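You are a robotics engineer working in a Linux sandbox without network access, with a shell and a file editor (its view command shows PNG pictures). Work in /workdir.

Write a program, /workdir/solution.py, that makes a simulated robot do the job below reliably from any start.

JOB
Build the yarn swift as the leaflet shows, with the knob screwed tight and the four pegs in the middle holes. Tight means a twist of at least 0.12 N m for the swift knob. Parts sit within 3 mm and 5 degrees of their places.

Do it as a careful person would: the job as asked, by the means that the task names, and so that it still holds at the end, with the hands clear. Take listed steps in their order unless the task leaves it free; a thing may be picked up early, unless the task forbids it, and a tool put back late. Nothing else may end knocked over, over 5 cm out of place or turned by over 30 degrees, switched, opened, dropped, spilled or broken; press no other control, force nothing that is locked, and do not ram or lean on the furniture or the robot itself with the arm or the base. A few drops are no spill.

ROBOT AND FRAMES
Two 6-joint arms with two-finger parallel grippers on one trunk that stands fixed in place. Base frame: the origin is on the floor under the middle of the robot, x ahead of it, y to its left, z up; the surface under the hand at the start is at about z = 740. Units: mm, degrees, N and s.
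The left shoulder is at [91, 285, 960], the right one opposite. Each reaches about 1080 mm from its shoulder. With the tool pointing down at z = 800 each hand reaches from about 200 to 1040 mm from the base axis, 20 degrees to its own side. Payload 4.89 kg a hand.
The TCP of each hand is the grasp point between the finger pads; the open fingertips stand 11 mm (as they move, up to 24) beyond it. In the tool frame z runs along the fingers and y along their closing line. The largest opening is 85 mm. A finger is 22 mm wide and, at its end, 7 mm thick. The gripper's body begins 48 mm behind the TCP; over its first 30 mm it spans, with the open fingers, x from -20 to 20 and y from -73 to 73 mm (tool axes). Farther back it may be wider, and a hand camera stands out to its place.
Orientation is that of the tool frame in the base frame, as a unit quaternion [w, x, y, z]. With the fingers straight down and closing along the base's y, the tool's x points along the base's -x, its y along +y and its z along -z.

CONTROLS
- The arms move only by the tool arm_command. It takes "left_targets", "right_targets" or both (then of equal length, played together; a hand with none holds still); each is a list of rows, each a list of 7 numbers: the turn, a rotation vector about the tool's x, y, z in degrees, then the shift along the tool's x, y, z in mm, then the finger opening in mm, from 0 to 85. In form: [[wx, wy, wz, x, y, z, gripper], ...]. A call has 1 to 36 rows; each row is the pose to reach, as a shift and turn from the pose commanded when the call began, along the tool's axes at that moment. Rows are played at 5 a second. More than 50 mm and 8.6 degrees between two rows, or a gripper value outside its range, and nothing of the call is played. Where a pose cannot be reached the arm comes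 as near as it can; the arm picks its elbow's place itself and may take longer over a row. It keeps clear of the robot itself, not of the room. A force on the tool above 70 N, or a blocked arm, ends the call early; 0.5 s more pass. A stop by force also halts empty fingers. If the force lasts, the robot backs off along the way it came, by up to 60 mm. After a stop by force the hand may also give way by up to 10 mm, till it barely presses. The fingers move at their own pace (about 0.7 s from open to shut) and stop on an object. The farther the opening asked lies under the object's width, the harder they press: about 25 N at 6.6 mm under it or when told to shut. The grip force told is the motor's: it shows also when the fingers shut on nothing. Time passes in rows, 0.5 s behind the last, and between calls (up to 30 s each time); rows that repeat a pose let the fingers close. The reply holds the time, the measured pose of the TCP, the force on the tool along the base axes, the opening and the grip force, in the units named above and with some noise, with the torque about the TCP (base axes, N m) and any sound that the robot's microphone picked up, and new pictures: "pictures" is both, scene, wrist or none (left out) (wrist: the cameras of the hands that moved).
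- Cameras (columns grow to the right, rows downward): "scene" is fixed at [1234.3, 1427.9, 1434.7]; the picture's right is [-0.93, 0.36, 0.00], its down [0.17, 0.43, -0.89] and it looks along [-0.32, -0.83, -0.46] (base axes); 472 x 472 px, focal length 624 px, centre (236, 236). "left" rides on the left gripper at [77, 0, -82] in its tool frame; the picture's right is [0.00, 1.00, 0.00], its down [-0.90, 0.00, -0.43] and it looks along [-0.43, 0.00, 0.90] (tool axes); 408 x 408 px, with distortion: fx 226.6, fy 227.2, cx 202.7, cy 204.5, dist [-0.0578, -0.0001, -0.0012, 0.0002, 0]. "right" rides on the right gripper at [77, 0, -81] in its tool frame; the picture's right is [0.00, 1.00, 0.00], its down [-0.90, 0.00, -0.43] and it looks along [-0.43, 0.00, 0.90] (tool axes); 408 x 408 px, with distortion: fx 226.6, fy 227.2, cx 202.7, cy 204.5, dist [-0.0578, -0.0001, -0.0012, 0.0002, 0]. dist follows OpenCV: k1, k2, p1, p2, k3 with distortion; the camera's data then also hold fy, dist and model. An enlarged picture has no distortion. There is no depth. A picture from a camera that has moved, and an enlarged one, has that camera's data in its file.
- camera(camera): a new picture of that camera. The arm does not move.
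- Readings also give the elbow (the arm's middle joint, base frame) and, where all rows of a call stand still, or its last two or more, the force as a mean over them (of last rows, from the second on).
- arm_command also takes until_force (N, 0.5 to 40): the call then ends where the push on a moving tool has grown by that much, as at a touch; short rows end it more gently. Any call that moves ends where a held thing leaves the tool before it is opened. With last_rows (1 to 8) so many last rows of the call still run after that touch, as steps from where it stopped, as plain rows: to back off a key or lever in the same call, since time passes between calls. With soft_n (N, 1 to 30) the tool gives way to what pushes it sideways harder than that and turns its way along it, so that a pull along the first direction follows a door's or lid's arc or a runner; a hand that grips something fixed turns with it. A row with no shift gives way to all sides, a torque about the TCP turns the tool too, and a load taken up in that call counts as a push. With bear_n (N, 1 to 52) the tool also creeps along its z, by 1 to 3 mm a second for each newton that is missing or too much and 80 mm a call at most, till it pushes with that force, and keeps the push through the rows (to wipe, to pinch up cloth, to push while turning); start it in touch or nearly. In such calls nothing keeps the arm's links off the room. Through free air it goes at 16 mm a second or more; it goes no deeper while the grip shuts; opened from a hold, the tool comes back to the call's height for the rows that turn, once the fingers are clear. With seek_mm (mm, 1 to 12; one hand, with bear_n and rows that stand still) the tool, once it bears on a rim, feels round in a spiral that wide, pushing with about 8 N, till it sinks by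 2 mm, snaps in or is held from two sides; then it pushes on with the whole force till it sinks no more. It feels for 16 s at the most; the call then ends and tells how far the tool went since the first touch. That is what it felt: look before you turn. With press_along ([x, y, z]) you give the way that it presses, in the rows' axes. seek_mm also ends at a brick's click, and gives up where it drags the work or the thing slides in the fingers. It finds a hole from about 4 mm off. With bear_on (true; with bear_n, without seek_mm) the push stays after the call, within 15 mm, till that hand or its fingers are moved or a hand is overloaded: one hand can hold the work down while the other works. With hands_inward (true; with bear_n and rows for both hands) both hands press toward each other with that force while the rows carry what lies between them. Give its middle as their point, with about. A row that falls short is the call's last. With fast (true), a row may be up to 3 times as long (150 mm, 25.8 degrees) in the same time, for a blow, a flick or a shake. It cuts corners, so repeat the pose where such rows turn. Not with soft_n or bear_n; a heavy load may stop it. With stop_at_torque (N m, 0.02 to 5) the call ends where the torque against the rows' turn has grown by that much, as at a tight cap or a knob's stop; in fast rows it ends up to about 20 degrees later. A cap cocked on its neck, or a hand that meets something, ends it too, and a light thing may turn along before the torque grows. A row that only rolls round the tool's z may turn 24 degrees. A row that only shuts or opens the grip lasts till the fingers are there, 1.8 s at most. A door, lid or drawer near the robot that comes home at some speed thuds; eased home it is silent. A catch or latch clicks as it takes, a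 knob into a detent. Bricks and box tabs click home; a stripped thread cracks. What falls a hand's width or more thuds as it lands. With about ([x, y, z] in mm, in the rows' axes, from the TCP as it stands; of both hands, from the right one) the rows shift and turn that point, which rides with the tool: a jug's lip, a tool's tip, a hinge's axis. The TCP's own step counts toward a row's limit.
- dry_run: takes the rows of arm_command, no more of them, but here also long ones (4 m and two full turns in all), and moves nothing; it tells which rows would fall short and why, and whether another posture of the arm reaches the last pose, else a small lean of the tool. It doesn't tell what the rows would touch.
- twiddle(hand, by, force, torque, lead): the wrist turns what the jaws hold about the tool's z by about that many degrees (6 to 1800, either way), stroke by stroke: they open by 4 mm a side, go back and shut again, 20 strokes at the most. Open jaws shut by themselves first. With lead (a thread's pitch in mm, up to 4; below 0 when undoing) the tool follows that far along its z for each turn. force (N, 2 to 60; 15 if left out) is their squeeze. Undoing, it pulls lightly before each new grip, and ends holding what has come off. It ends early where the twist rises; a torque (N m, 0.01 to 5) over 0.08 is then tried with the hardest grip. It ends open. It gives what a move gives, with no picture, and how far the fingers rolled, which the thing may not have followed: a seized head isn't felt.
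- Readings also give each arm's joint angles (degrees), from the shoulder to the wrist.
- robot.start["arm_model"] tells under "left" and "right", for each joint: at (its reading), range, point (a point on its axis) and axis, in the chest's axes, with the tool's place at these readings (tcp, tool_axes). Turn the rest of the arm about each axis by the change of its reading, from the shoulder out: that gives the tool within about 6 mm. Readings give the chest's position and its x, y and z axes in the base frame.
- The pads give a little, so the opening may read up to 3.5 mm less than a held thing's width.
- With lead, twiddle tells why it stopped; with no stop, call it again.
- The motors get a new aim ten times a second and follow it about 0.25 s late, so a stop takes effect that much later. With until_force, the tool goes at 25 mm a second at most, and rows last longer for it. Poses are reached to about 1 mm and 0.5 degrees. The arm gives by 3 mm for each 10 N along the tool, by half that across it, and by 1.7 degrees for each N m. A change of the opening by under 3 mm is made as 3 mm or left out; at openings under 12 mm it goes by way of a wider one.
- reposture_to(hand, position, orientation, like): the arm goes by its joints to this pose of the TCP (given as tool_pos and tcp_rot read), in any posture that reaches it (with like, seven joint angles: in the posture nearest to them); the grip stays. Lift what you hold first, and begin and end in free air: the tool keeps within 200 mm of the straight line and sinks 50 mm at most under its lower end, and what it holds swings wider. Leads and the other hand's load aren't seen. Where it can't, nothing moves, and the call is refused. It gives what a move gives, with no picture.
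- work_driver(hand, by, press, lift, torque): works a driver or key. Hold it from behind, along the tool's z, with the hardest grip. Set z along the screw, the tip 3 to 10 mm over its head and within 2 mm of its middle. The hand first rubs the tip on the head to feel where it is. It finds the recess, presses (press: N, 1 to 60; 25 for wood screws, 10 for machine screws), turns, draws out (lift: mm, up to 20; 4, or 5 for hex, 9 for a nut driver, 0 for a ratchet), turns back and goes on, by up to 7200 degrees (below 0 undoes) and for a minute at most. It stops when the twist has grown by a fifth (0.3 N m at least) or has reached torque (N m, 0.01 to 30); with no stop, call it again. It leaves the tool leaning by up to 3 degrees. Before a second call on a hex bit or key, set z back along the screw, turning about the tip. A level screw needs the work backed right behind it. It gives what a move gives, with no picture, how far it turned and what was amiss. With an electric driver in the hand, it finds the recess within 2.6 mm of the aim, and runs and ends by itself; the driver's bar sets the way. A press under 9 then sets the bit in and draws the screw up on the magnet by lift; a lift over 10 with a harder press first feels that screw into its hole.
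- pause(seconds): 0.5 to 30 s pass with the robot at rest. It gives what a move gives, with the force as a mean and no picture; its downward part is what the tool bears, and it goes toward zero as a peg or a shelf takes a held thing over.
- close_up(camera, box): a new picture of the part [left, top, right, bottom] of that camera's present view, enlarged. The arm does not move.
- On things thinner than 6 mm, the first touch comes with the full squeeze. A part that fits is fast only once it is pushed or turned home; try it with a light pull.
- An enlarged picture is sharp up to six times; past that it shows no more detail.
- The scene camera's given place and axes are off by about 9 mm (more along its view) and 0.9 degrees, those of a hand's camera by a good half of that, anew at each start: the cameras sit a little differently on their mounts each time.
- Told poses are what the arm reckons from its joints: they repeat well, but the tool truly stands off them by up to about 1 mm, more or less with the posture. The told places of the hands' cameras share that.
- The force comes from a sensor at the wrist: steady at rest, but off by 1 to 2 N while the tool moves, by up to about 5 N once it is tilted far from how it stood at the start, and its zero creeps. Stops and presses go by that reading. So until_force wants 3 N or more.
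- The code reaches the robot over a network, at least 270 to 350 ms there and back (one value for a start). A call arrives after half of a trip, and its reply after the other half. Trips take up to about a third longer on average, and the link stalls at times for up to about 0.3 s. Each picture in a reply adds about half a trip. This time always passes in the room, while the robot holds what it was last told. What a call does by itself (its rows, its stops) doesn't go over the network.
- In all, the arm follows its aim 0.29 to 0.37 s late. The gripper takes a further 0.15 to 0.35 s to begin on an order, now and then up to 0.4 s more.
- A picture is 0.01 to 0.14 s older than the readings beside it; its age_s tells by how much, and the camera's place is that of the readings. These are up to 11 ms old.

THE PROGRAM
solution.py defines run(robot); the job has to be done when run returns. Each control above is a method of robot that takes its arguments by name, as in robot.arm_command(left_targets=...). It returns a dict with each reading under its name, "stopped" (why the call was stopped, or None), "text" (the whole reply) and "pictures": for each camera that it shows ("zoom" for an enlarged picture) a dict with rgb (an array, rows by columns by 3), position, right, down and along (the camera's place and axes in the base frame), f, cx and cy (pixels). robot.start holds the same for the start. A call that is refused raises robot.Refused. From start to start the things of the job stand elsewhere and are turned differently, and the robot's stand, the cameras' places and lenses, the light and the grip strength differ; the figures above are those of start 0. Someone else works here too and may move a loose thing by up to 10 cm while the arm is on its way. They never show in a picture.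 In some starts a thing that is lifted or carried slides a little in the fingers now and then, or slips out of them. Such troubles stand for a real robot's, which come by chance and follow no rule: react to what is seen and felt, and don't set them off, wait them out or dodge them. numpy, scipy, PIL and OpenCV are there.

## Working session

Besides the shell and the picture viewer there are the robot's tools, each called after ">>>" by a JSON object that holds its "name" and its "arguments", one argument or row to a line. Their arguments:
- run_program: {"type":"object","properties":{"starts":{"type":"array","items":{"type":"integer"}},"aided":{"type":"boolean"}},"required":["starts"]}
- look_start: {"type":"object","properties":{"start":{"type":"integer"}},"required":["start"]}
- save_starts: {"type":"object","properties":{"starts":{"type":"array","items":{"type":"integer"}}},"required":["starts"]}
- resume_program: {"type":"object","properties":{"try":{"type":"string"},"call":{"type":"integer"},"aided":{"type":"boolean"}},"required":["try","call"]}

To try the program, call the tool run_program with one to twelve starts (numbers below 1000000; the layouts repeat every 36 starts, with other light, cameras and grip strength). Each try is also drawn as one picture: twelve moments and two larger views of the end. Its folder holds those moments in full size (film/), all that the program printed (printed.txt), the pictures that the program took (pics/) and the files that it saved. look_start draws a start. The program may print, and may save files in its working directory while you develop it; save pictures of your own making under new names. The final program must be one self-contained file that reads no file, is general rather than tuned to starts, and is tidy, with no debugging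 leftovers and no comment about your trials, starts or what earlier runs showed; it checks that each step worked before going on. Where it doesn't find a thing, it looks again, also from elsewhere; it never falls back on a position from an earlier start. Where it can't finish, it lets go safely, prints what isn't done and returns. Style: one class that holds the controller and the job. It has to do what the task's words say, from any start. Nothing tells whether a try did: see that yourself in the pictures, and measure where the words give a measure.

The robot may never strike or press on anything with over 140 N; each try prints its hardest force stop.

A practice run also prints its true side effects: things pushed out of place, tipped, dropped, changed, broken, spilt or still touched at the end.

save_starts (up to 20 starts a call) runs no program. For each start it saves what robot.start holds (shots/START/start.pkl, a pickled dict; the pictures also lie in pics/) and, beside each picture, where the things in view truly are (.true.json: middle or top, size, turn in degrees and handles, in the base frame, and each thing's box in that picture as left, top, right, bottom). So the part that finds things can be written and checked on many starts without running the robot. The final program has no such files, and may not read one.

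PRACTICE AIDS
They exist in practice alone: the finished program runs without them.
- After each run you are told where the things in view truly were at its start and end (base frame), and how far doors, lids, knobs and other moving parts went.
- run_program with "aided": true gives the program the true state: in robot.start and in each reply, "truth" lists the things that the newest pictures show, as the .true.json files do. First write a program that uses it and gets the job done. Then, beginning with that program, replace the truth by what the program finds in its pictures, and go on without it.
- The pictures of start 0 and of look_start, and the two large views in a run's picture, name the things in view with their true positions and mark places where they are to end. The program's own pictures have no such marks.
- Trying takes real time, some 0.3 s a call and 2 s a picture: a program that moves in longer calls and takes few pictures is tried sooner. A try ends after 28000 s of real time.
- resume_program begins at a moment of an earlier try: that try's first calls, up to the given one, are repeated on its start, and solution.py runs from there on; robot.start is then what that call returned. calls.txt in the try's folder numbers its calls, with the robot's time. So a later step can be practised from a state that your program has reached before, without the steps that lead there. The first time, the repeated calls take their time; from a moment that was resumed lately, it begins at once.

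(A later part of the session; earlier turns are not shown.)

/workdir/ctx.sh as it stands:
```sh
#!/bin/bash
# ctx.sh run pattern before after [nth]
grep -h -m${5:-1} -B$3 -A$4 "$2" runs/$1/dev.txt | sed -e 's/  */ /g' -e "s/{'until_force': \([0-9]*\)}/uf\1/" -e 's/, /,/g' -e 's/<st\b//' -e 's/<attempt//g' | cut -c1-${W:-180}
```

View /workdir/tmp/a.png

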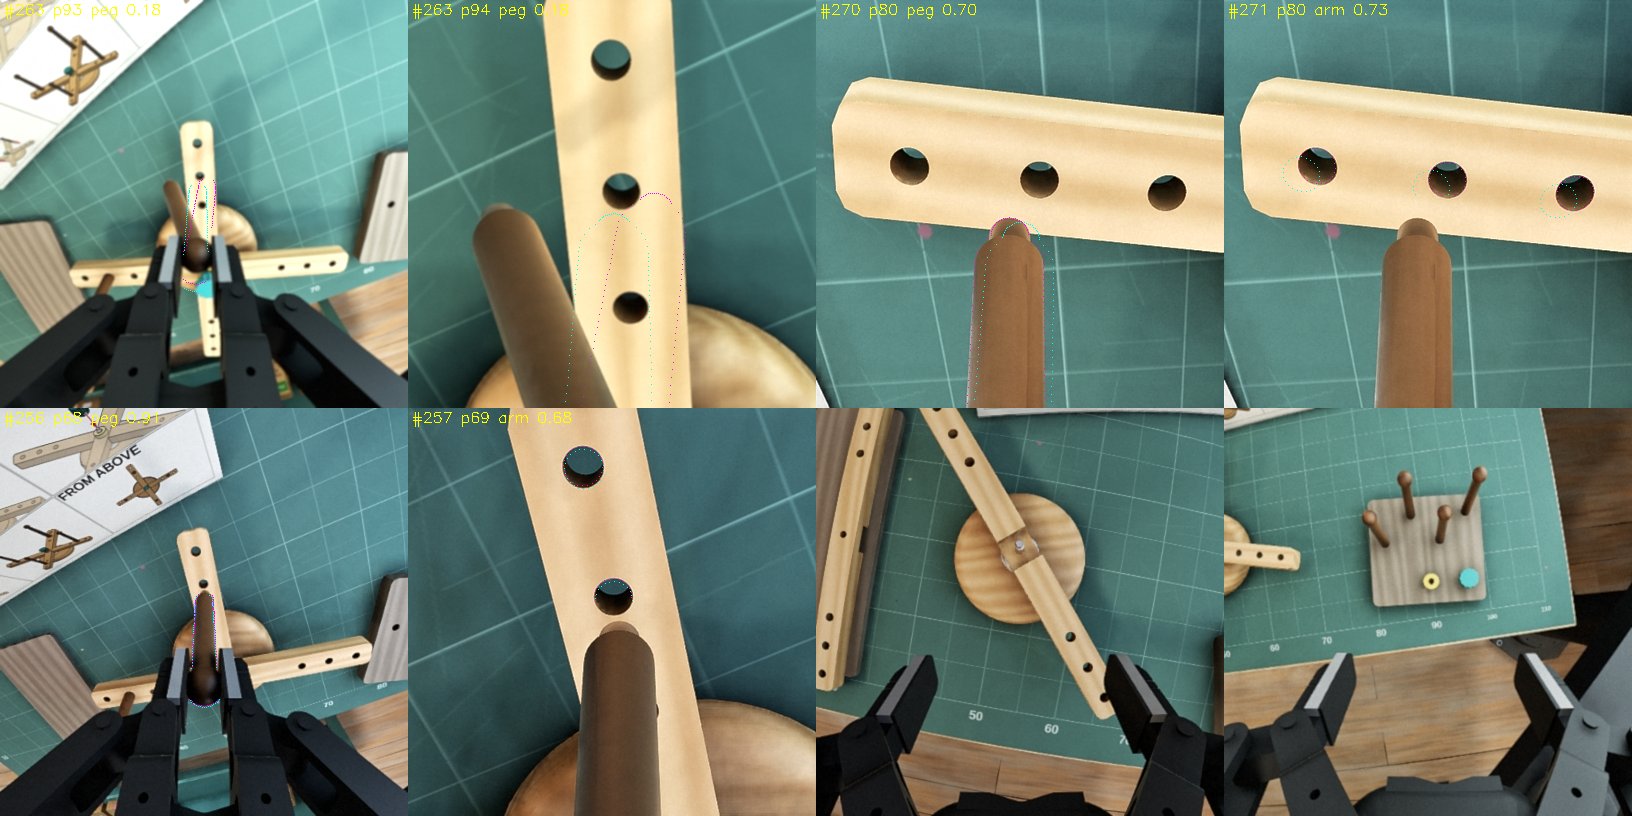

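```bash
cd /workdir; export W=165; f(){ ./ctx.sh "$@" | grep -v 'set_fingers<look\|settle' | sed 's/F \[[^]]*\]//'; echo; }; f 022_start5 'not on its seat' 10 8; f 022_start8 'not go down' 9 9; f 022_start8 'missed' 9 1;  f 022_start9 'not go down' 9 5; f 022_start10 'not on its seat' 9 7; f 022_start13 'not go down' 9 9; f 022_start16 'not go down' 9 5
```

```text
 323.6 fit#208 check_spindle [(53,'spindle')] m1.00 n1 [908.8 346.3 740.1] d [0. 0.3 0. ] [0. 0. 0.]
 326.6 cmd line_up<fit_disc [910.0,348.0,865.7] [-115. -0. 0.] g 25.4  load [909.4 346.2 835.7] 
 331.5 cmd slide_on<fit_disc [909.3,348.6,847.5] [-115. -0. 0.] g 25.4  uf4 TOUCH load [908.8 346.7 817.5] 
 338.4 pause {'seconds': 1.5} [909.2,347.4,831.6] 25.4 None []
 338.4 cmd slide_on<fit_disc [909.2,347.4,831.6] [-115. 0. -0.] g 25.4  {'bear_n': 5,'seek_mm': 3} load [908.7 345.3 801.6] 
 340.3 cmd set_fingers<release<slide_on [909.2,347.4,831.7] [-115. 0. 0.] g 40.6  
 342.4 cmd release<slide_on<fit_disc [909.2,347.5,876.8] [-115. 0. -0.] g 40.6  
 342.4 fit#209 height_on_spindle [(55,'collar')] m0.77 n1 [908.5 345.5 801. ] d [-0.2 0.2 -3.1] [0. 0. 0.]
 342.4 !!!!! RuntimeError('the collar is not on its seat')
 348.5 cmd travel<look_down<overviews [868.0,382.3,903.8] [34. -0. 15.] g 40.6  
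 352.8 cmd travel<look_down<overviews [838.7,406.4,923.1] [139. 0. 25.] g 40.6  
 358.6 cmd travel<go_over_spindle<fit_disc [908.9,346.3,880.2] [155. 0. 0.] g 85.0  
 358.6 fit#212 check_spindle [(57,'arm')] m0.71 n2 [908.3 346. 785.6] d [ 1. -0.6 -0.4] [ 0. 0. -0.]
 358.6 fit#213 check_spindle [(57,'arm')] m0.76 n4 [908.8 346. 785.6] d [ 0.4 0.6 -0.4] [ 0. 0. -0.]
 358.6 fit#214 check_spindle [(58,'spindle')] m1.00 n1 [908.3 346.2 740.1] d [-0.5 0.2 0. ] [0. 0. 0.]
 358.6 fit#215 height_on_spindle [(60,'collar')] m0.78 n1 [908.5 346.5 803.5] d [ 0.2 0.3 -0.6] [0. 0. 0.]

 131.2 cmd travel<line_up<fit_disc [844.0,332.6,871.9] [-15. -0. 0.] g 39.0  load [844.6 332.4 848. ] 
 131.2 fit#228 check_load [(32,'bush')] m0.86 n1 [844.4 332.1 847.8] d [ 0.2 0.3 -0.2] [0. 0. 0.]
 131.2 fit#229 check_spindle [(31,'base')] m1.00 n1 [820.8 338.2 740.1] d [-0. -0.3 0. ] [0. 0. 0.]
 131.2 fit#230 check_spindle [(33,'spindle')] m1.00 n1 [820.7 338.4 740.1] d [-0. 0.3 0. ] [0. 0. 0.]
 134.1 cmd line_up<fit_disc [820.5,339.2,859.8] [-15. 0. 0.] g 39.0  load [820.9 339. 835.7] 
 139.5 cmd slide_on<fit_disc [820.2,339.0,835.4] [-15. -0. 0.] g 39.0  uf4 TOUCH load [820.6 338.6 811.3] 
 141.1 cmd slide_on<fit_disc [820.2,339.0,835.5] [-15. -0. 0.] g 39.0  uf7 TOUCH load [820.6 338.6 811.4] 
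 141.1 !!!!! RuntimeError('the bush does not go down the spindle')
 144.4 cmd draw_back [820.5,338.9,870.0] [-15. -0. 1.] g 39.0  uf10 load [820.7 338.5 845.9] 
 146.0 cmd travel<line_up<fit_disc [844.5,332.1,872.2] [-15. -0. 0.] g 39.0  load [844.9 331.6 848.1] 
 146.0 fit#231 check_load [(35,'bush')] m0.89 n1 [845.2 331.9 847.5] d [-0.2 -0.3 -0.7] [0. 0. 0.]
 146.0 fit#232 check_spindle [(34,'base')] m1.00 n1 [820.8 338.2 740.1] d [ 0.1 -0.2 0. ] [0. 0. 0.]
 146.0 fit#233 check_spindle [(36,'spindle')] m1.00 n1 [820.8 338.4 740.1] d [-0. 0.2 0. ] [0. 0. 0.]
 149.0 cmd line_up<fit_disc [820.2,339.3,860.2] [-15. -0. 0.] g 39.0  load [820.8 339.1 835.5] 
 154.4 cmd slide_on<fit_disc [820.5,338.6,835.6] [-15. 0. 1.] g 39.0  uf4 TOUCH load [821.1 338.6 810.9] 

 394.4 cmd travel<fetch_disc<fit_disc [483.7,244.0,830.9] [70. -0. -0.] g 42.2  
 394.4 fit#281 fetch_disc [(70,'collar')] m0.88 n1 [483.8 242.5 760. ] d [ 0.1 -0.7 -0.1] [0. 0. 0.]
 394.4 fit#282 fetch_disc [(68,'collar'),(70,'collar')] m0.92 n2 [483.9 243. 759. ] d [ 0.1 0.5 -1. ] [0. 0. 0.]
 394.4 fit#283 fetch_disc [(70,'collar')] m0.88 n1 [483.8 242.4 760.1] d [ 0.1 -0. 0. ] [0. 0. 0.]
 402.2 cmd take<fetch_disc<fit_disc [483.7,243.1,785.7] [70. 0. 0.] g 42.2  uf5 
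 404.1 cmd set_fingers<take<fetch_disc [483.6,242.0,785.6] [70. 0. -0.] g 0.0  
 406.4 cmd set_fingers<take<fetch_disc [483.7,242.0,785.6] [70. 0. -0.] g 41.6  
 406.4 !!!!! RuntimeError('the fingers missed the collar')
 411.5 cmd draw_back [483.4,242.8,864.1] [70. 0. -0.] g 41.6  uf10 

 89.5 cmd travel<line_up<fit_disc [837.7,436.3,871.5] [-15. 0. -0.] g 39.2  load [838.1 436.2 847.4] 
 89.5 fit#161 check_load [(19,'bush')] m0.96 n1 [838. 435.5 846.9] d [-0. 0.7 -0.5] [0. 0. 0.]
 89.5 fit#162 check_spindle [(18,'base')] m1.00 n1 [813.8 442.8 739.2] d [ 0.1 -0.2 0. ] [0. 0. 0.]
 89.5 fit#163 check_spindle [(20,'spindle')] m0.98 n1 [814. 443.1 739.2] d [0.2 0.2 0. ] [0. 0. 0.]
 92.4 cmd line_up<fit_disc [813.9,443.6,859.6] [-15. 0. -0.] g 39.2  load [814.2 442.8 835. ] 
 98.0 cmd slide_on<fit_disc [813.9,443.8,834.5] [-15. 0. -0.] g 39.2  uf4 TOUCH load [814.2 443. 809.9] 
 99.6 cmd slide_on<fit_disc [813.9,443.8,834.5] [-15. 0. -0.] g 39.2  uf7 TOUCH load [814.2 443. 809.9] 
 99.6 !!!!! RuntimeError('the bush does not go down the spindle')
 102.9 cmd draw_back [813.7,443.7,869.5] [-15. 0. -0.] g 39.2  uf10 load [814. 442.9 844.9] 
 104.5 cmd travel<line_up<fit_disc [837.7,437.8,871.2] [-15. -0. -0.] g 39.2  load [838. 436.9 846.6] 
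 104.5 fit#164 check_load [(22,'bush')] m0.96 n1 [838.3 436.9 846.2] d [-0.3 -0. -0.4] [0. 0. 0.]
 104.5 fit#165 check_spindle [(21,'base')] m0.97 n1 [813.7 442.8 739.2] d [-0.3 -0.3 0. ] [0. 0. 0.]
 104.5 fit#166 check_spindle [(23,'spindle')] m1.00 n1 [813.8 443.1 739.2] d [0.1 0.3 0. ] [0. 0. 0.]

 86.9 cmd line_up<fit_disc [808.7,306.0,861.5] [90. -0. -0.] g 39.5  load [808. 308. 834.6] 
 92.2 cmd slide_on<fit_disc [809.0,306.8,843.9] [90. -0. 0.] g 39.5  uf4 TOUCH load [808.3 308.6 817. ] 
 101.6 pause {'seconds': 1.5} [809.2,307.4,796.9] 39.5 None []
 101.6 cmd slide_on<fit_disc [809.2,307.4,796.9] [90. -0. 0.] g 39.5  {'bear_n': 5,'seek_mm': 3} load [808.6 309.3 770. ] 
 104.0 cmd set_fingers<release<slide_on [809.2,307.4,797.0] [90. -0. 0.] g 54.2  
 106.2 cmd release<slide_on<fit_disc [808.8,307.3,841.2] [90. -0. 0.] g 54.2  
 106.2 fit#152 height_on_spindle [(22,'bush')] m0.47 n0 [808.6 309.1 768.9] d [ 0. -0.2 -3. ] [0. 0. 0.]
 106.2 !!!!! RuntimeError('the bush is not on its seat')
 110.6 cmd draw_back [808.7,307.1,869.8] [90. -0. 0.] g 54.2  uf10 
 114.1 cmd travel<look_down<overviews [735.2,379.3,963.4] [137. 0. 25.] g 54.2  
 119.2 cmd travel<go_over_spindle<fit_disc [809.0,308.1,879.5] [135. -0. -0.] g 85.0  
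 119.2 fit#154 check_spindle [(24,'base')] m1.00 n1 [808.4 308.7 739.9] d [-0.2 0.4 0. ] [0. 0. 0.]
 119.2 fit#155 check_spindle [(25,'spindle')] m0.81 n1 [808.5 308.6 739.9] d [ 0.1 -0.1 0. ] [0. 0. 0.]
 119.2 fit#156 height_on_spindle [(27,'bush')] m0.72 n1 [808.6 308.4 770.8] d [ 0.1 -0.2 -1.1] [0. 0. 0.]

 222.3 fit#200 check_load [(41,'collar')] m0.82 n1 [836.4 309.5 848.5] d [ 0.5 -0.1 -0.1] [0. 0. 0.]
 222.3 fit#201 check_spindle [(40,'arm')] m1.00 n4 [817.5 293.9 785.6] d [-0.1 -0.1 -0.7] [ 0. 0. -0.1]
 222.3 fit#202 check_spindle [(40,'arm')] m0.99 n4 [817.8 294. 785.8] d [ 0.1 0.1 -0.5] [ 0. 0. -0.1]
 222.3 fit#203 check_spindle [(42,'spindle')] m0.99 n1 [817.4 293.9 740.3] d [-0.2 -0. 0. ] [0. 0. 0.]
 225.4 cmd line_up<fit_disc [817.8,294.8,860.5] [39. 0. 0.] g 25.2  load [817.2 294.6 835.5] 
 231.0 cmd slide_on<fit_disc [817.7,293.8,837.1] [40. 0. 0.] g 25.2  uf4 TOUCH load [817.1 293.5 812.1] 
 232.5 cmd slide_on<fit_disc [817.7,293.7,837.0] [40. 0. 0.] g 25.2  uf7 TOUCH load [817.1 293.4 812. ] 
 232.5 !!!!! RuntimeError('the collar does not go down the spindle')
 235.8 cmd draw_back [818.5,293.5,870.1] [40. 0. 0.] g 25.2  uf10 load [817.9 293.3 845.1] 
 237.4 cmd travel<line_up<fit_disc [836.5,310.2,873.2] [39. -0. 0.] g 25.2  load [835.9 309.7 848.2] 
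 237.4 fit#204 check_load [(44,'collar')] m0.78 n1 [836.1 309.7 848.5] d [-0.1 0.1 0.3] [0. 0. 0.]
 237.4 fit#205 check_spindle [(43,'arm')] m1.00 n4 [817.5 293.8 785.8] d [ 0.1 -0.1 -0.5] [0. 0. 0.]
 237.4 fit#206 check_spindle [(43,'arm')] m1.00 n4 [817.8 293.9 785.9] d [ 0.2 -0.1 -0.4] [0. 0. 0.]
 237.4 fit#207 check_spindle [(45,'spindle')] m0.99 n1 [817.3 293.7 740.3] d [-0.1 -0.1 0. ] [0. 0. 0.]
 240.4 cmd line_up<fit_disc [817.6,294.5,859.8] [40. -0. -0.] g 25.2  load [817.4 294.2 835.1] 

 130.2 cmd travel<line_up<fit_disc [871.3,306.1,873.2] [75. 0. -0.] g 39.5  load [871.2 305.8 848.7] 
 130.2 fit#179 check_load [(28,'bush')] m0.83 n1 [871.2 306. 847.8] d [-0.2 -0.1 -0.9] [0. 0. 0.]
 130.2 fit#180 check_spindle [(27,'base')] m1.00 n1 [864. 281. 740.1] d [ 0.2 -0.3 0. ] [0. 0. 0.]
 130.2 fit#181 check_spindle [(29,'spindle')] m1.00 n1 [864. 281.1 740.1] d [0. 0.1 0. ] [0. 0. 0.]
 133.2 cmd line_up<fit_disc [863.6,280.8,860.3] [75. 0. -0.] g 39.5  load [863.5 280.7 834.9] 
 138.7 cmd slide_on<fit_disc [864.6,280.4,836.7] [75. -0. -1.] g 39.5  uf4 TOUCH load [864.6 280.5 811.3] 
 140.4 cmd slide_on<fit_disc [864.6,280.3,836.7] [75. -0. -1.] g 39.5  uf7 TOUCH load [864.6 280.4 811.3] 
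 140.4 !!!!! RuntimeError('the bush does not go down the spindle')
 143.8 cmd draw_back [864.1,280.4,869.8] [75. -0. -1.] g 39.5  uf10 load [864.1 280.5 844.4] 
 145.3 cmd travel<line_up<fit_disc [870.6,305.5,873.7] [75. 0. -0.] g 39.5  load [870.5 305.4 848.3] 
 145.3 fit#182 check_load [(31,'bush')] m0.85 n1 [870.5 305.5 848.1] d [-0.1 -0. -0.2] [0. 0. 0.]
 145.3 fit#183 check_spindle [(30,'base')] m0.97 n1 [864. 281.1 740.1] d [ 0. -0. 0.] [0. 0. 0.]
 145.3 fit#184 check_spindle [(32,'spindle')] m1.00 n1 [863.9 281.2 740.1] d [-0.1 0.1 0. ] [0. 0. 0.]
```

```bash
cd /workdir && wc -l src/* && cat mk.sh && cat src/a_head.py src/b_sight.py
```

```text
   65 src/a_head.py
  405 src/b_sight.py
  233 src/c_move.py
  680 src/d_job.py
    4 src/e_run.py
   47 src/z_dev.py
 1434 total
#!/bin/bash
cd /workdir; cat src/a_head.py src/b_sight.py src/c_move.py src/d_job.py src/e_run.py > final.py
if [ "$1" = final ]; then cp final.py solution.py; else cat final.py src/z_dev.py > solution.py; fi
python3 -m py_compile solution.py && wc -l final.py
"""Builds the yarn swift with the left hand and its camera. Units: mm, degrees, N."""
import itertools
from types import SimpleNamespace as Record

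import cv2
import numpy as np
from scipy import ndimage
from scipy.optimize import least_squares
from scipy.spatial.transform import Rotation

UP = np.array([0.0, 0.0, 1.0])


class SwiftBuilder:
    """Sight, motion and the steps of the leaflet.

    A thing is a record of its kind, place p and axes R. Its origin is the middle of its
    underside (of a peg: the middle of the ball). An attitude of the hand is (yaw, roll, lean);
    with a positive lean the fingers point toward the camera's side.
    """

    ARMS = ('lower arm', 'upper arm')
    HOLES = (-170, -135, -100, 100, 135, 170)
    BALL = [(9.5 * np.cos(a), 9.5 * np.sin(a)) for a in np.linspace(-1.5, 1.5, 17)]
    # Outlines: convex solids as lists of (radius, height), rims as (x, radius, height).
    SOLIDS = {
        'base': [[(74.6, 1.8), (76.15, 20.4), (74.6, 24.7)]],
        'spindle': [[(4, 71.6), (4, 77.4), (2.95, 80)]],
        'peg': [BALL, [(6.5, -7), (7.9, -105.5)], [(4.5, -105.5), (4.5, -119), (3, -121.5)]],
        'seated peg': [BALL, [(6.5, -7), (7.9, -105.5)]],
    }
    RIMS = {
        'bush': [(0, 19.9, 13.8), (0, 4.25, 13.2)],
        'collar': [(0, 12.85, 8.6), (0, 4.25, 8)],
        'knob': [(0, 15, 20.5)],
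        'arm': [(x, 4.9, 18) for x in HOLES],
        'lower arm': [(x, 4.9, 18) for x in HOLES] + [(0, 4.3, 9)],
        'upper arm': [(x, 4.9, 18) for x in HOLES] + [(0, 4.3, 18)],
    }
    # Length, width and height of each part, and where its underside belongs over the table.
    SIZE = {'base': (152, 152, 32), 'bush': (40, 40, 14), 'collar': (26, 26, 9),
            'knob': (32, 32, 22), 'lower arm': (380, 32, 18), 'upper arm': (380, 32, 18),
            'peg': (19, 19, 0), 'spindle': (8, 8, 80)}
    SEAT = {'bush': 32, 'lower arm': 46, 'upper arm': 46, 'collar': 64, 'knob': 73}
    SPINDLE = 80
    SHOULDER, TIP = 105.5, 121.5    # of a peg, under the middle of its ball
    SUPPORTS = (20, 0, 9, 32)       # peg board, table, arm board, base
    PITCH, TIGHT = 1.25, 0.2        # the knob's thread, and the twist to give it
    TRIES = 5

    def __init__(self, robot):
        self.robot = robot
        self.reading = robot.start
        self.shoulder = np.array(robot.start['chest position']) + robot.start['arm_model']['left']['point'][0]
        self.opening = 85.0
        self.mount = np.zeros(6)    # shift and turn of the camera against its told place
        self.table = 740.0
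        self.base = None
        self.held = None            # the load, in the tool frame
        self.taken_from = None
        self.loose = {}             # parts that wait, where they were last seen
        self.pegs = []              # pegs that stand in their board
        self.built = {}             # parts on the spindle
        self.seated = {}            # pegs in the arms, by (arm, side)
        self.leaflet = np.zeros((0, 3))

    # ------------------------------------------------------------------ geometry

    @staticmethod
    def heading(yaw):
        return np.array([np.cos(np.radians(yaw)), np.sin(np.radians(yaw)), 0.0])

    @staticmethod
    def bearing(vector):
        return np.degrees(np.arctan2(vector[1], vector[0]))

    @staticmethod
    def turned(yaw):
        return Rotation.from_euler('z', yaw, degrees=True).as_matrix()

    @staticmethod
    def axes(attitude):
        yaw, roll, lean = attitude
        return Rotation.from_euler('ZXY', [yaw, roll, lean + 180], degrees=True).as_matrix()

    @staticmethod
    def ring(radius, height, x=0.0, count=48):
        a = np.arange(count) * 2 * np.pi / count
        return np.stack([x + radius * np.cos(a), radius * np.sin(a), np.full(count, height)], 1)

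    @staticmethod
    def corners(box):
        return np.array(list(itertools.product(*box)), float)

    @staticmethod
    def fingertip(gap):
        """How far the fingertips stand beyond the TCP at this opening."""
        return 57.15 * np.sqrt(1 - (gap / 114.3 - 0.1028) ** 2) - 32.85

    def thing(self, kind, p, R=np.eye(3)):
        return Record(kind=kind, p=np.array(p, float), R=R)

    def box(self, kind):
        length, width, height = self.SIZE[kind]
        heights = (-self.TIP, 9.5) if kind == 'peg' else (0, height)
        return (-length / 2, length / 2), (-width / 2, width / 2), heights

    def in_hand(self):
        """The held thing in the base frame."""
        p, R = self.pose()
        return self.thing(self.held.kind, p + R @ self.held.p, R @ self.held.R)

    def note_in_hand(self, thing):
        p, R = self.pose()
        self.held = self.thing(thing.kind, R.T @ (thing.p - p), R.T @ thing.R)

    # ------------------------------------------------------------------ pictures

    def look(self):
        return self.prepared(self.robot.camera(camera='left')['pictures']['left'])

    def enlarge(self, pic, point, radius):
        """A close-up of the ball of this radius round a point of the present view."""
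        size = len(pic['rgb'])
        half = float(np.clip(radius * self.scale(pic, point), 34, 130))
        u, v = np.clip(self.project(pic, point), half, size - half)
        box = [int(round(edge)) for edge in (u - half, v - half, u + half, v + half)]
        return self.prepared(self.robot.close_up(camera='left', box=box)['pictures']['zoom'])

    def prepared(self, pic):
        """The picture with what belongs to it: camera axes, hand pose, opening and load."""
        u, _, vt = np.linalg.svd(np.array([pic['right'], pic['down'], pic['along']], float))
        return dict(pic, axes=u @ vt, pose=self.pose(), gap=self.gap(),
                    load=self.in_hand() if self.held else None,
                    smooth=cv2.GaussianBlur(pic['rgb'].astype(np.float32), (0, 0), 0.8))

    def camera(self, pic, mount=None):
        """True place and axes of the camera, given the shift and turn it has on its mount."""
        mount = self.mount if mount is None else mount
        turn = Rotation.from_rotvec(mount[3:], degrees=True).as_matrix()
        return pic['position'] + pic['axes'].T @ mount[:3], turn @ pic['axes']

    def project(self, pic, points, mount=None):
        eye, axes = self.camera(pic, mount)
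        v = (points - eye) @ axes.T
        depth = np.maximum(v[..., 2], 1)
        x, y = np.clip(v[..., 0] / depth, -2, 2), np.clip(v[..., 1] / depth, -2, 2)
        if 'dist' in pic:
            k1, k2, p1, p2, k3 = pic['dist']
            r = x * x + y * y
            near = np.minimum(r, 2.5)
            k = 1 + near * (k1 + near * (k2 + near * k3))
            x, y = (x * k + 2 * p1 * x * y + p2 * (r + 2 * x * x),
                    y * k + 2 * p2 * x * y + p1 * (r + 2 * y * y))
        return np.stack([pic['cx'] + pic['f'] * x, pic['cy'] + pic.get('fy', pic['f']) * y], -1) - 0.5

    def scale(self, pic, point):
        """Pixels to the millimetre at a point."""
        eye, axes = self.camera(pic)
        return pic['f'] / max((point - eye) @ axes[2], 40)

    def at_height(self, pic, point, z):
        """The point at height z that the picture shows in the same place."""
        eye = self.camera(pic)[0]
        return eye + (point - eye) * (z - eye[2]) / (point[2] - eye[2])

    def unhidden(self, pic, with_load=True):
        """Mask of the pixels that neither the hand nor its load covers."""
        p, R = pic['pose']
        half, tip = pic['gap'] / 2, self.fingertip(pic['gap'])
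        finger = self.corners([(-11.5, 11.5), (half, half + 14), (tip - 39, tip + 0.5)])
        links = np.vstack([self.corners([(-14, 19), (half + 3, half + 24), (tip - 39, tip - 42)]),
                           self.corners([(-14, 20), (max(half - 20, 6), half + 36), (-52, -60)])])
        palm = self.corners([(-15, 15), (0, 45), (-52, -60)])
        clouds = [p + (c * [1, side, 1]) @ R.T for c in (finger, links, palm) for side in (1, -1)]
        if with_load and pic['load']:
            load = pic['load']
            cloud = self.corners(self.box(load.kind))
            clouds.append(load.p + np.vstack([cloud * [k, 1, 1] for k in (1, 0.6, 0.3)]) @ load.R.T)
        mask = np.ones(pic['rgb'].shape[:2], np.uint8)
        for cloud in clouds:
            cv2.fillConvexPoly(mask, cv2.convexHull(self.project(pic, cloud).round().astype(np.int32)), 0)
        return cv2.erode(mask, np.ones((5, 5), np.uint8), borderValue=0)

    @staticmethod
    def sample(image, uv):
        uv = uv.astype(np.float32)
        return cv2.remap(image, uv[..., 0], uv[..., 1], cv2.INTER_LINEAR)

    def plan_view(self, pic, z, pitch):
        """The picture laid on a level plane: grid points, their colours, and which are seen."""
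        eye, axes = self.camera(pic)
        middle = eye + axes[2] * (z - eye[2]) / axes[2][2]
        steps = np.arange(-1.1 * (eye[2] - z), 1.1 * (eye[2] - z), pitch)
        grid = middle + np.stack(np.meshgrid(steps, steps, [0.0]), -1)[:, :, 0]
        uv = self.project(pic, grid)
        return grid, self.sample(pic['smooth'], uv), self.sample(self.unhidden(pic), uv) > 0

    # ------------------------------------------------------------------ fitting outlines

    def outline(self, pic, kind, p, R, mount=None, held=False):
        """The visible outline, piece by piece, as (points in the thing's frame, pixels, normals)."""
        loops, hulls = [], []
        for solid in self.SOLIDS.get(kind, ()):
            cloud = np.vstack([self.ring(r, z, count=120 if r > 30 else 40) for r, z in solid])
            uv = self.project(pic, p + cloud @ R.T, mount).astype(np.float32)
            order = cv2.convexHull(uv, returnPoints=False)[:, 0]
            hulls.append(uv[order])
            order = np.r_[order, order[0]]
            way = np.r_[0, np.cumsum(np.linalg.norm(np.diff(uv[order], axis=0), axis=1))]
            at = np.linspace(0, way[-1], int(np.clip(way[-1] / 2, 24, 110)), endpoint=False)
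            loops.append(np.stack([np.interp(at, way, column) for column in cloud[order].T], 1))
        loops += [self.ring(r, z, x, 72 if r > 10 else 24) for x, r, z in self.RIMS.get(kind, ())]
        mask, pieces = self.unhidden(pic, not held), []
        for index, points in enumerate(loops):
            uv = self.project(pic, p + points @ R.T, mount)
            along = np.roll(uv, -1, 0) - np.roll(uv, 1, 0)
            normal = along[:, ::-1] * [1, -1] / (np.linalg.norm(along, axis=1)[:, None] + 1e-9)
            keep = self.sample(mask, uv[None])[0] > 0
            for other, hull in enumerate(hulls):
                if other != index:
                    keep &= [cv2.pointPolygonTest(hull, tuple(map(float, q)), True) < -1 for q in uv]
            if keep.sum() >= 8:
                pieces.append((points[keep], uv[keep], normal[keep]))
        if pieces and 'arm' not in kind:
            pieces = [tuple(np.vstack(part) for part in zip(*pieces))]
        return pieces

    @staticmethod
    def edge_image(pic, kind):
        """Bare steel mirrors its surroundings, so it is told by hue more than by brightness."""
        image = pic['smooth']
        return image - 0.7 * image.mean(2, keepdims=True) if kind == 'spindle' else image

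    @staticmethod
    def best_shift(image, uv, normal, reach):
        """The whole-pixel shift that lays an outline best on the picture's edges."""
        pad = ((reach + 1, reach + 1), (reach + 1, reach + 1), (0, 0))
        gy, gx = (np.pad(g, pad) for g in np.gradient(cv2.GaussianBlur(image, (0, 0), 1), axis=(0, 1)))
        score = 0
        for (u, v), (nu, nv) in zip(uv.round().astype(int) + 1, normal):
            window = np.s_[v:v + 2 * reach + 1, u:u + 2 * reach + 1]
            across = np.linalg.norm(gx[window] * nu + gy[window] * nv, axis=2)
            along = np.linalg.norm(gy[window] * nu - gx[window] * nv, axis=2)
            edge = np.maximum(across - along, 0)
            score = score + edge / (edge + 8)
        row, column = np.unravel_index(np.argmax(score), score.shape)
        return np.array([column, row]) - reach

    def edges(self, image, uv, normal, reach):
        """For each outline point: how far along its normal the edge lies, and whether there is one."""
        steps = np.arange(-reach - 1, reach + 1.01, 0.5)
        line = uv[:, None] + steps[None, :, None] * normal[:, None]
        aside = (normal[:, ::-1] * [1, -1])[:, None]
        left, middle, right = (self.sample(image, line + k * aside) for k in (-1, 0, 1))
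        profile = (left + middle + right) / 3
        slope = np.linalg.norm(profile[:, 2:] - profile[:, :-2], axis=2)
        peak = np.zeros(slope.shape, bool)
        peak[:, 1:-1] = (slope[:, 1:-1] >= slope[:, :-2]) & (slope[:, 1:-1] >= slope[:, 2:])
        steps, rows = steps[1:-1], np.arange(len(uv))
        best = np.argmax(slope * peak * np.exp(-0.5 * (steps / reach) ** 2), 1).clip(1, len(steps) - 2)
        a, b, c = (slope[rows, best + k] for k in (-1, 0, 1))
        slant = np.linalg.norm(left - right, axis=2)[rows, best + 1] / 2
        found = peak[rows, best] & (b > 4) & (slant < 0.7 * b)
        return steps[best] + (0.25 * (a - c) / np.minimum(a - 2 * b + c, -1e-6)).clip(-0.5, 0.5), found

    def fit(self, views, thing, spread, slack, held=False, calibrate=False):
        """Lays a thing's outline on one or more views, each a (picture, kind of outline).

        spread tells how far it may lie off (x, y, z and the turns about them, in its own frame),
        slack how far the first, coarse search goes. The answer also holds the share of the outline
        that lies on edges (match, of the worst view) and how many pieces of it do (pieces).
        """
        spread = np.r_[spread, np.array([6, 6, 6, 0.7, 0.7, 0.7]) * calibrate]
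        free = np.flatnonzero(spread)

        def state(x):
            change = np.zeros(12)
            change[free] = x * spread[free]
            turn = Rotation.from_rotvec(change[3:6], degrees=True).as_matrix()
            return thing.p + thing.R @ change[:3], thing.R @ turn, self.mount + change[6:]

        def misfit(x, targets):
            p, R, mount = state(x)
            gaps = [((self.project(pic, p + points @ R.T, mount) - goal) * normal).sum(1)
                    for pic, points, goal, normal in targets]
            return np.concatenate([g / np.sqrt(1 + abs(g) / 0.6) for g in gaps] + [x])

        def pieces(x):
            for view, (pic, kind) in enumerate(views):
                for piece in self.outline(pic, kind, *state(x), held):
                    yield (view, pic, self.edge_image(pic, kind), self.scale(pic, thing.p), *piece)

        x = np.zeros(len(free))
        for stage in range(0 if slack else 1, 5):
            targets = []
            for _, pic, image, scale, points, uv, normal in pieces(x):
                if stage == 0:
                    shift = self.best_shift(image, uv, normal, int(min(slack * scale, 110)) + 1)
                    targets.append((pic, points, uv + shift, normal))
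                    continue
                reach = max(2.0, min(scale * (1.6, 1.0, 0.7, 0.5)[stage - 1], 10))
                offset, found = self.edges(image, uv, normal, reach)
                targets.append((pic, points[found], (uv + offset[:, None] * normal)[found], normal[found]))
            if len(free):
                x = least_squares(misfit, x, args=(targets,), max_nfev=15).x
        hits, good = [[] for _ in views], 0
        for view, _, image, scale, _, uv, normal in pieces(x):
            near = max(0.8, scale * (0.8 if thing.kind == 'knob' else 0.35))
            offset, found = self.edges(image, uv, normal, 2 * near)
            hit = found & (abs(offset) < near)
            hits[view] += list(hit)
            good += hit.mean() > 0.55
        p, R, mount = state(x)
        match = min(np.mean(hit) if len(hit) >= 16 else 0 for hit in hits)
        return Record(kind=thing.kind, p=p, R=R, mount=mount, match=match, pieces=good)

    # ------------------------------------------------------------------ finding things

    @staticmethod
    def disc_means(image, pitch, inner, outer, sectors=1):
        """Means of the image over the sectors of a ring round each pixel."""
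        steps = np.arange(-int(outer / pitch) - 1, int(outer / pitch) + 2) * pitch
        x, y = np.meshgrid(steps, steps)
        inside = (np.hypot(x, y) >= inner) & (np.hypot(x, y) <= outer)
        sector = (np.arctan2(y, x) / (2 * np.pi) * sectors + 0.5) % sectors // 1
        kernels = [(inside & (sector == k)).astype(np.float32) for k in range(sectors)]
        return np.array([cv2.filter2D(image, -1, kernel / kernel.sum()) for kernel in kernels])

    @staticmethod
    def peaks(score, grid, apart, floor, count):
        rows, columns = np.nonzero((score == ndimage.maximum_filter(score, apart)) & (score > floor))
        order = np.argsort(-score[rows, columns])[:count]
        return grid[rows[order], columns[order]]

    def round_spots(self, pic, kind, z, count):
        """Middles of the likeliest round patches of this part's size and colour at height z."""
        radius = self.SIZE[kind][0] / 2
        pitch = radius / 7
        grid, colour, seen = self.plan_view(pic, z, pitch)
        colour = np.sqrt(colour + 10)
        inside = self.disc_means(colour, pitch, 0.55 * radius, 0.9 * radius, 8)
        around = self.disc_means(colour, pitch, 1.12 * radius, 1.45 * radius, 8)
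        r, g, b = np.moveaxis(inside ** 2, 3, 0)
        if kind == 'knob':
            likely = (g > 1.2 * r) & (b > 1.2 * r) & (b > 80)
        else:
            likely = (r > 0.88 * g) & (r > 100)
        score = np.sort(np.linalg.norm(around - inside, axis=3) * likely, 0)[2:5].mean(0)
        score -= 0.7 * np.linalg.norm(inside.std(0), axis=2) + (likely.sum(0) < 7) * 9
        if kind in ('bush', 'collar'):
            bore = inside.mean(0) - self.disc_means(colour, pitch, 0, 3.5)[0]
            score += np.minimum(bore.mean(2), 3) * (score > 0)
        score *= self.disc_means(seen.astype(np.float32), pitch, 0, 1.3 * radius)[0] > 0.85
        return self.peaks(score, grid, 9, 0.5, count)

    def spot_base(self, pic):
        for spot in self.round_spots(pic, 'base', self.table + 28, 3):
            base = self.fit([(pic, 'base')], self.thing('base', spot - 28 * UP), (20, 20, 8, 0, 0, 0), 15)
            if base.match > 0.55 and abs(base.p[2] - self.table) < 22:
                return self.thing('base', self.at_height(pic, base.p + 25 * UP, self.table + 25) - 25 * UP)
        return None

    def spot_discs(self, pic, kind):
        """Bushes, collars or knobs that the picture seems to show, the likeliest first."""
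        height, found = self.SIZE[kind][2], []
        for spot in self.round_spots(pic, kind, self.table + 12 + height, 4):
            disc = self.fit([(pic, kind)], self.thing(kind, spot - height * UP), (8, 8, 10, 0, 0, 0), 6)
            if disc.match > 0.6 and -20 < disc.p[2] - self.table < 85:
                found.append(disc)
        return found

    def peg_spots(self, pic, z, downs):
        """Likely pegs with their balls at height z, as (ball, way from the ball to the tip)."""
        grid, _, seen = self.plan_view(pic, z, 2.5)
        r, g, b = np.moveaxis(pic['smooth'], 2, 0)
        brown = (((r > 1.06 * g) & (r > 1.2 * b)) * self.unhidden(pic)).astype(np.float32)
        colour = np.sqrt(pic['smooth'] + 10)
        stations = [(depth, 6.1 + depth / 68, a) for depth in (22, 38, 54, 70, 86, 100) for a in (90, 270)]
        stations += [(0, 9.5, a) for a in range(60, 301, 40)] + [(self.SHOULDER, 6, a) for a in (-30, 30)]
        depth, radius, angle = np.array(stations).T
        score, way = np.zeros(seen.shape), np.zeros(seen.shape, int)
        maybe = seen & (self.sample(cv2.blur(brown, (5, 5)), self.project(pic, grid)) > 0.4)
        for index, down in enumerate(downs):
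            where = maybe.copy()
            for along in (30, 60, 90):
                where &= self.sample(brown, self.project(pic, grid + along * down)) > 0.3
            balls = grid[where][:30000, None]
            if not len(balls):
                continue
            ray = balls - self.camera(pic)[0]
            side = np.cross(down, ray) + 1e-9
            onward = np.cross(ray, side)
            side, onward = (v / np.linalg.norm(v, axis=2, keepdims=True) for v in (side, onward))
            out = np.cos(np.radians(angle))[:, None] * onward + np.sin(np.radians(angle))[:, None] * side
            inner, outer = (self.project(pic, balls + depth[:, None] * down + (radius + k)[:, None] * out)
                            for k in (-2.5, 3))
            step = np.linalg.norm(self.sample(colour, inner) - self.sample(colour, outer), axis=2)
            value = np.zeros(seen.shape)
            value.flat[np.flatnonzero(where)[:30000]] = (self.sample(brown, inner) * step / (step + 2)).mean(1)
            way[value > score] = index
            score = np.maximum(score, value)
        spots = self.peaks(score, np.dstack([grid, way]), 11, 0.3, 8)
        return [(spot[:3], downs[int(spot[3])]) for spot in spots]

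    def spot_pegs(self, pic):
        """The pegs that stand in their board."""
        found = []
        for ball, _ in self.peg_spots(pic, self.table + 20 + self.SHOULDER, [-UP]):
            peg = self.fit([(pic, 'seated peg')], self.thing('peg', ball), (6, 6, 1, 0.5, 0.5, 0), 4)
            if peg.match > 0.72 and all(np.linalg.norm(peg.p - other.p) > 25 for other in found):
                found.append(peg)
        return found

    def spot_arms(self, pic, z):
        """The arms whose undersides are near height z, found by their rows of three holes."""
        grid, colour, seen = self.plan_view(pic, z + 18, 1.5)
        red = np.sqrt(colour[..., 0] + 10)
        depth = np.sort(self.disc_means(red, 1.5, 7.5, 12, 8), 0)[1] - self.disc_means(red, 1.5, 0, 3.5)[0]
        holes = self.peaks(depth * seen, grid, 9, 1.0, 60)
        found = []
        for first, last in itertools.combinations(holes, 2):
            middle, span = (first + last) / 2, np.linalg.norm(last - first)
            if abs(span - 70) > 8 or np.linalg.norm(holes - middle, axis=1).min() > 2.5:
                continue
            for inward in (last - first, first - last):
                if any(abs(arm.R.T @ (middle - arm.p))[1] < 12 for arm in found):
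                    break
                others = middle + np.outer([235, 270, 305], inward / 70)
                apart = np.linalg.norm(others[:, None] - holes, axis=2)
                if apart.min() > 13:
                    continue
                index, hole = np.unravel_index(apart.argmin(), apart.shape)
                inward = (holes[hole] - middle) / (235 + 35 * index)
                top = middle + 135 * inward
                eye = self.camera(pic)[0]
                top = eye + (top - eye) / np.linalg.norm(inward)
                arm = self.thing('arm', top - 18 * UP, self.turned(self.bearing(inward)))
                arm = self.fit([(pic, 'arm')], arm, (5, 5, 8, 0, 0, 3), 3)
                if arm.pieces >= 4:
                    found.append(arm)
        return found

    def notch_side(self, pic, arm):
        """Which arm it is: the one with its notch up shows two steps across its top."""
        close = self.enlarge(pic, arm.p + 18 * UP, 45)
        across = np.linspace(-11, 11, 12)
        along = np.arange(-26, 26.1, 0.5)
        top = np.stack(np.meshgrid(along, across, [18.0]), -1)[:, :, 0]
        profile = self.sample(close['smooth'], self.project(close, arm.p + top @ arm.R.T))
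        step = np.linalg.norm(np.median(profile[:, 3:] - profile[:, :-3], 0), axis=1)
        at = (along[3:] + along[:-3]) / 2
        steps = [step[abs(at - side * 16.25) < 2].max() for side in (1, -1)]
        return 'lower arm' if min(steps) > 6 and max(steps) > 20 else 'upper arm'

    def ground(self, pic):
        """Grid points on the table's plane, with masks: bare mat, and covered by something."""
        grid, colour, seen = self.plan_view(pic, self.table, 3)
        green = (colour[..., 1] > 1.07 * colour[..., 0] + 3) & seen
        green = ndimage.binary_opening(green, iterations=2)
        green = ndimage.binary_closing(green, iterations=3) & seen
        labels, count = ndimage.label(green)
        sizes = ndimage.sum(green, labels, range(count + 1))
        green &= sizes[labels] > 500
        table = np.zeros(green.shape, np.uint8)
        if green.any():
            cv2.fillConvexPoly(table, cv2.convexHull(cv2.findNonZero(green.astype(np.uint8))), 1)
        inner = ndimage.binary_erosion(table, iterations=3)
        pale = (colour.min(2) > 0.82 * colour.max(2)) & (colour.min(2) > 130) & seen & ~green
        return Record(grid=grid, bare=green, covered=inner & seen & ~green, pale=pale)
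```

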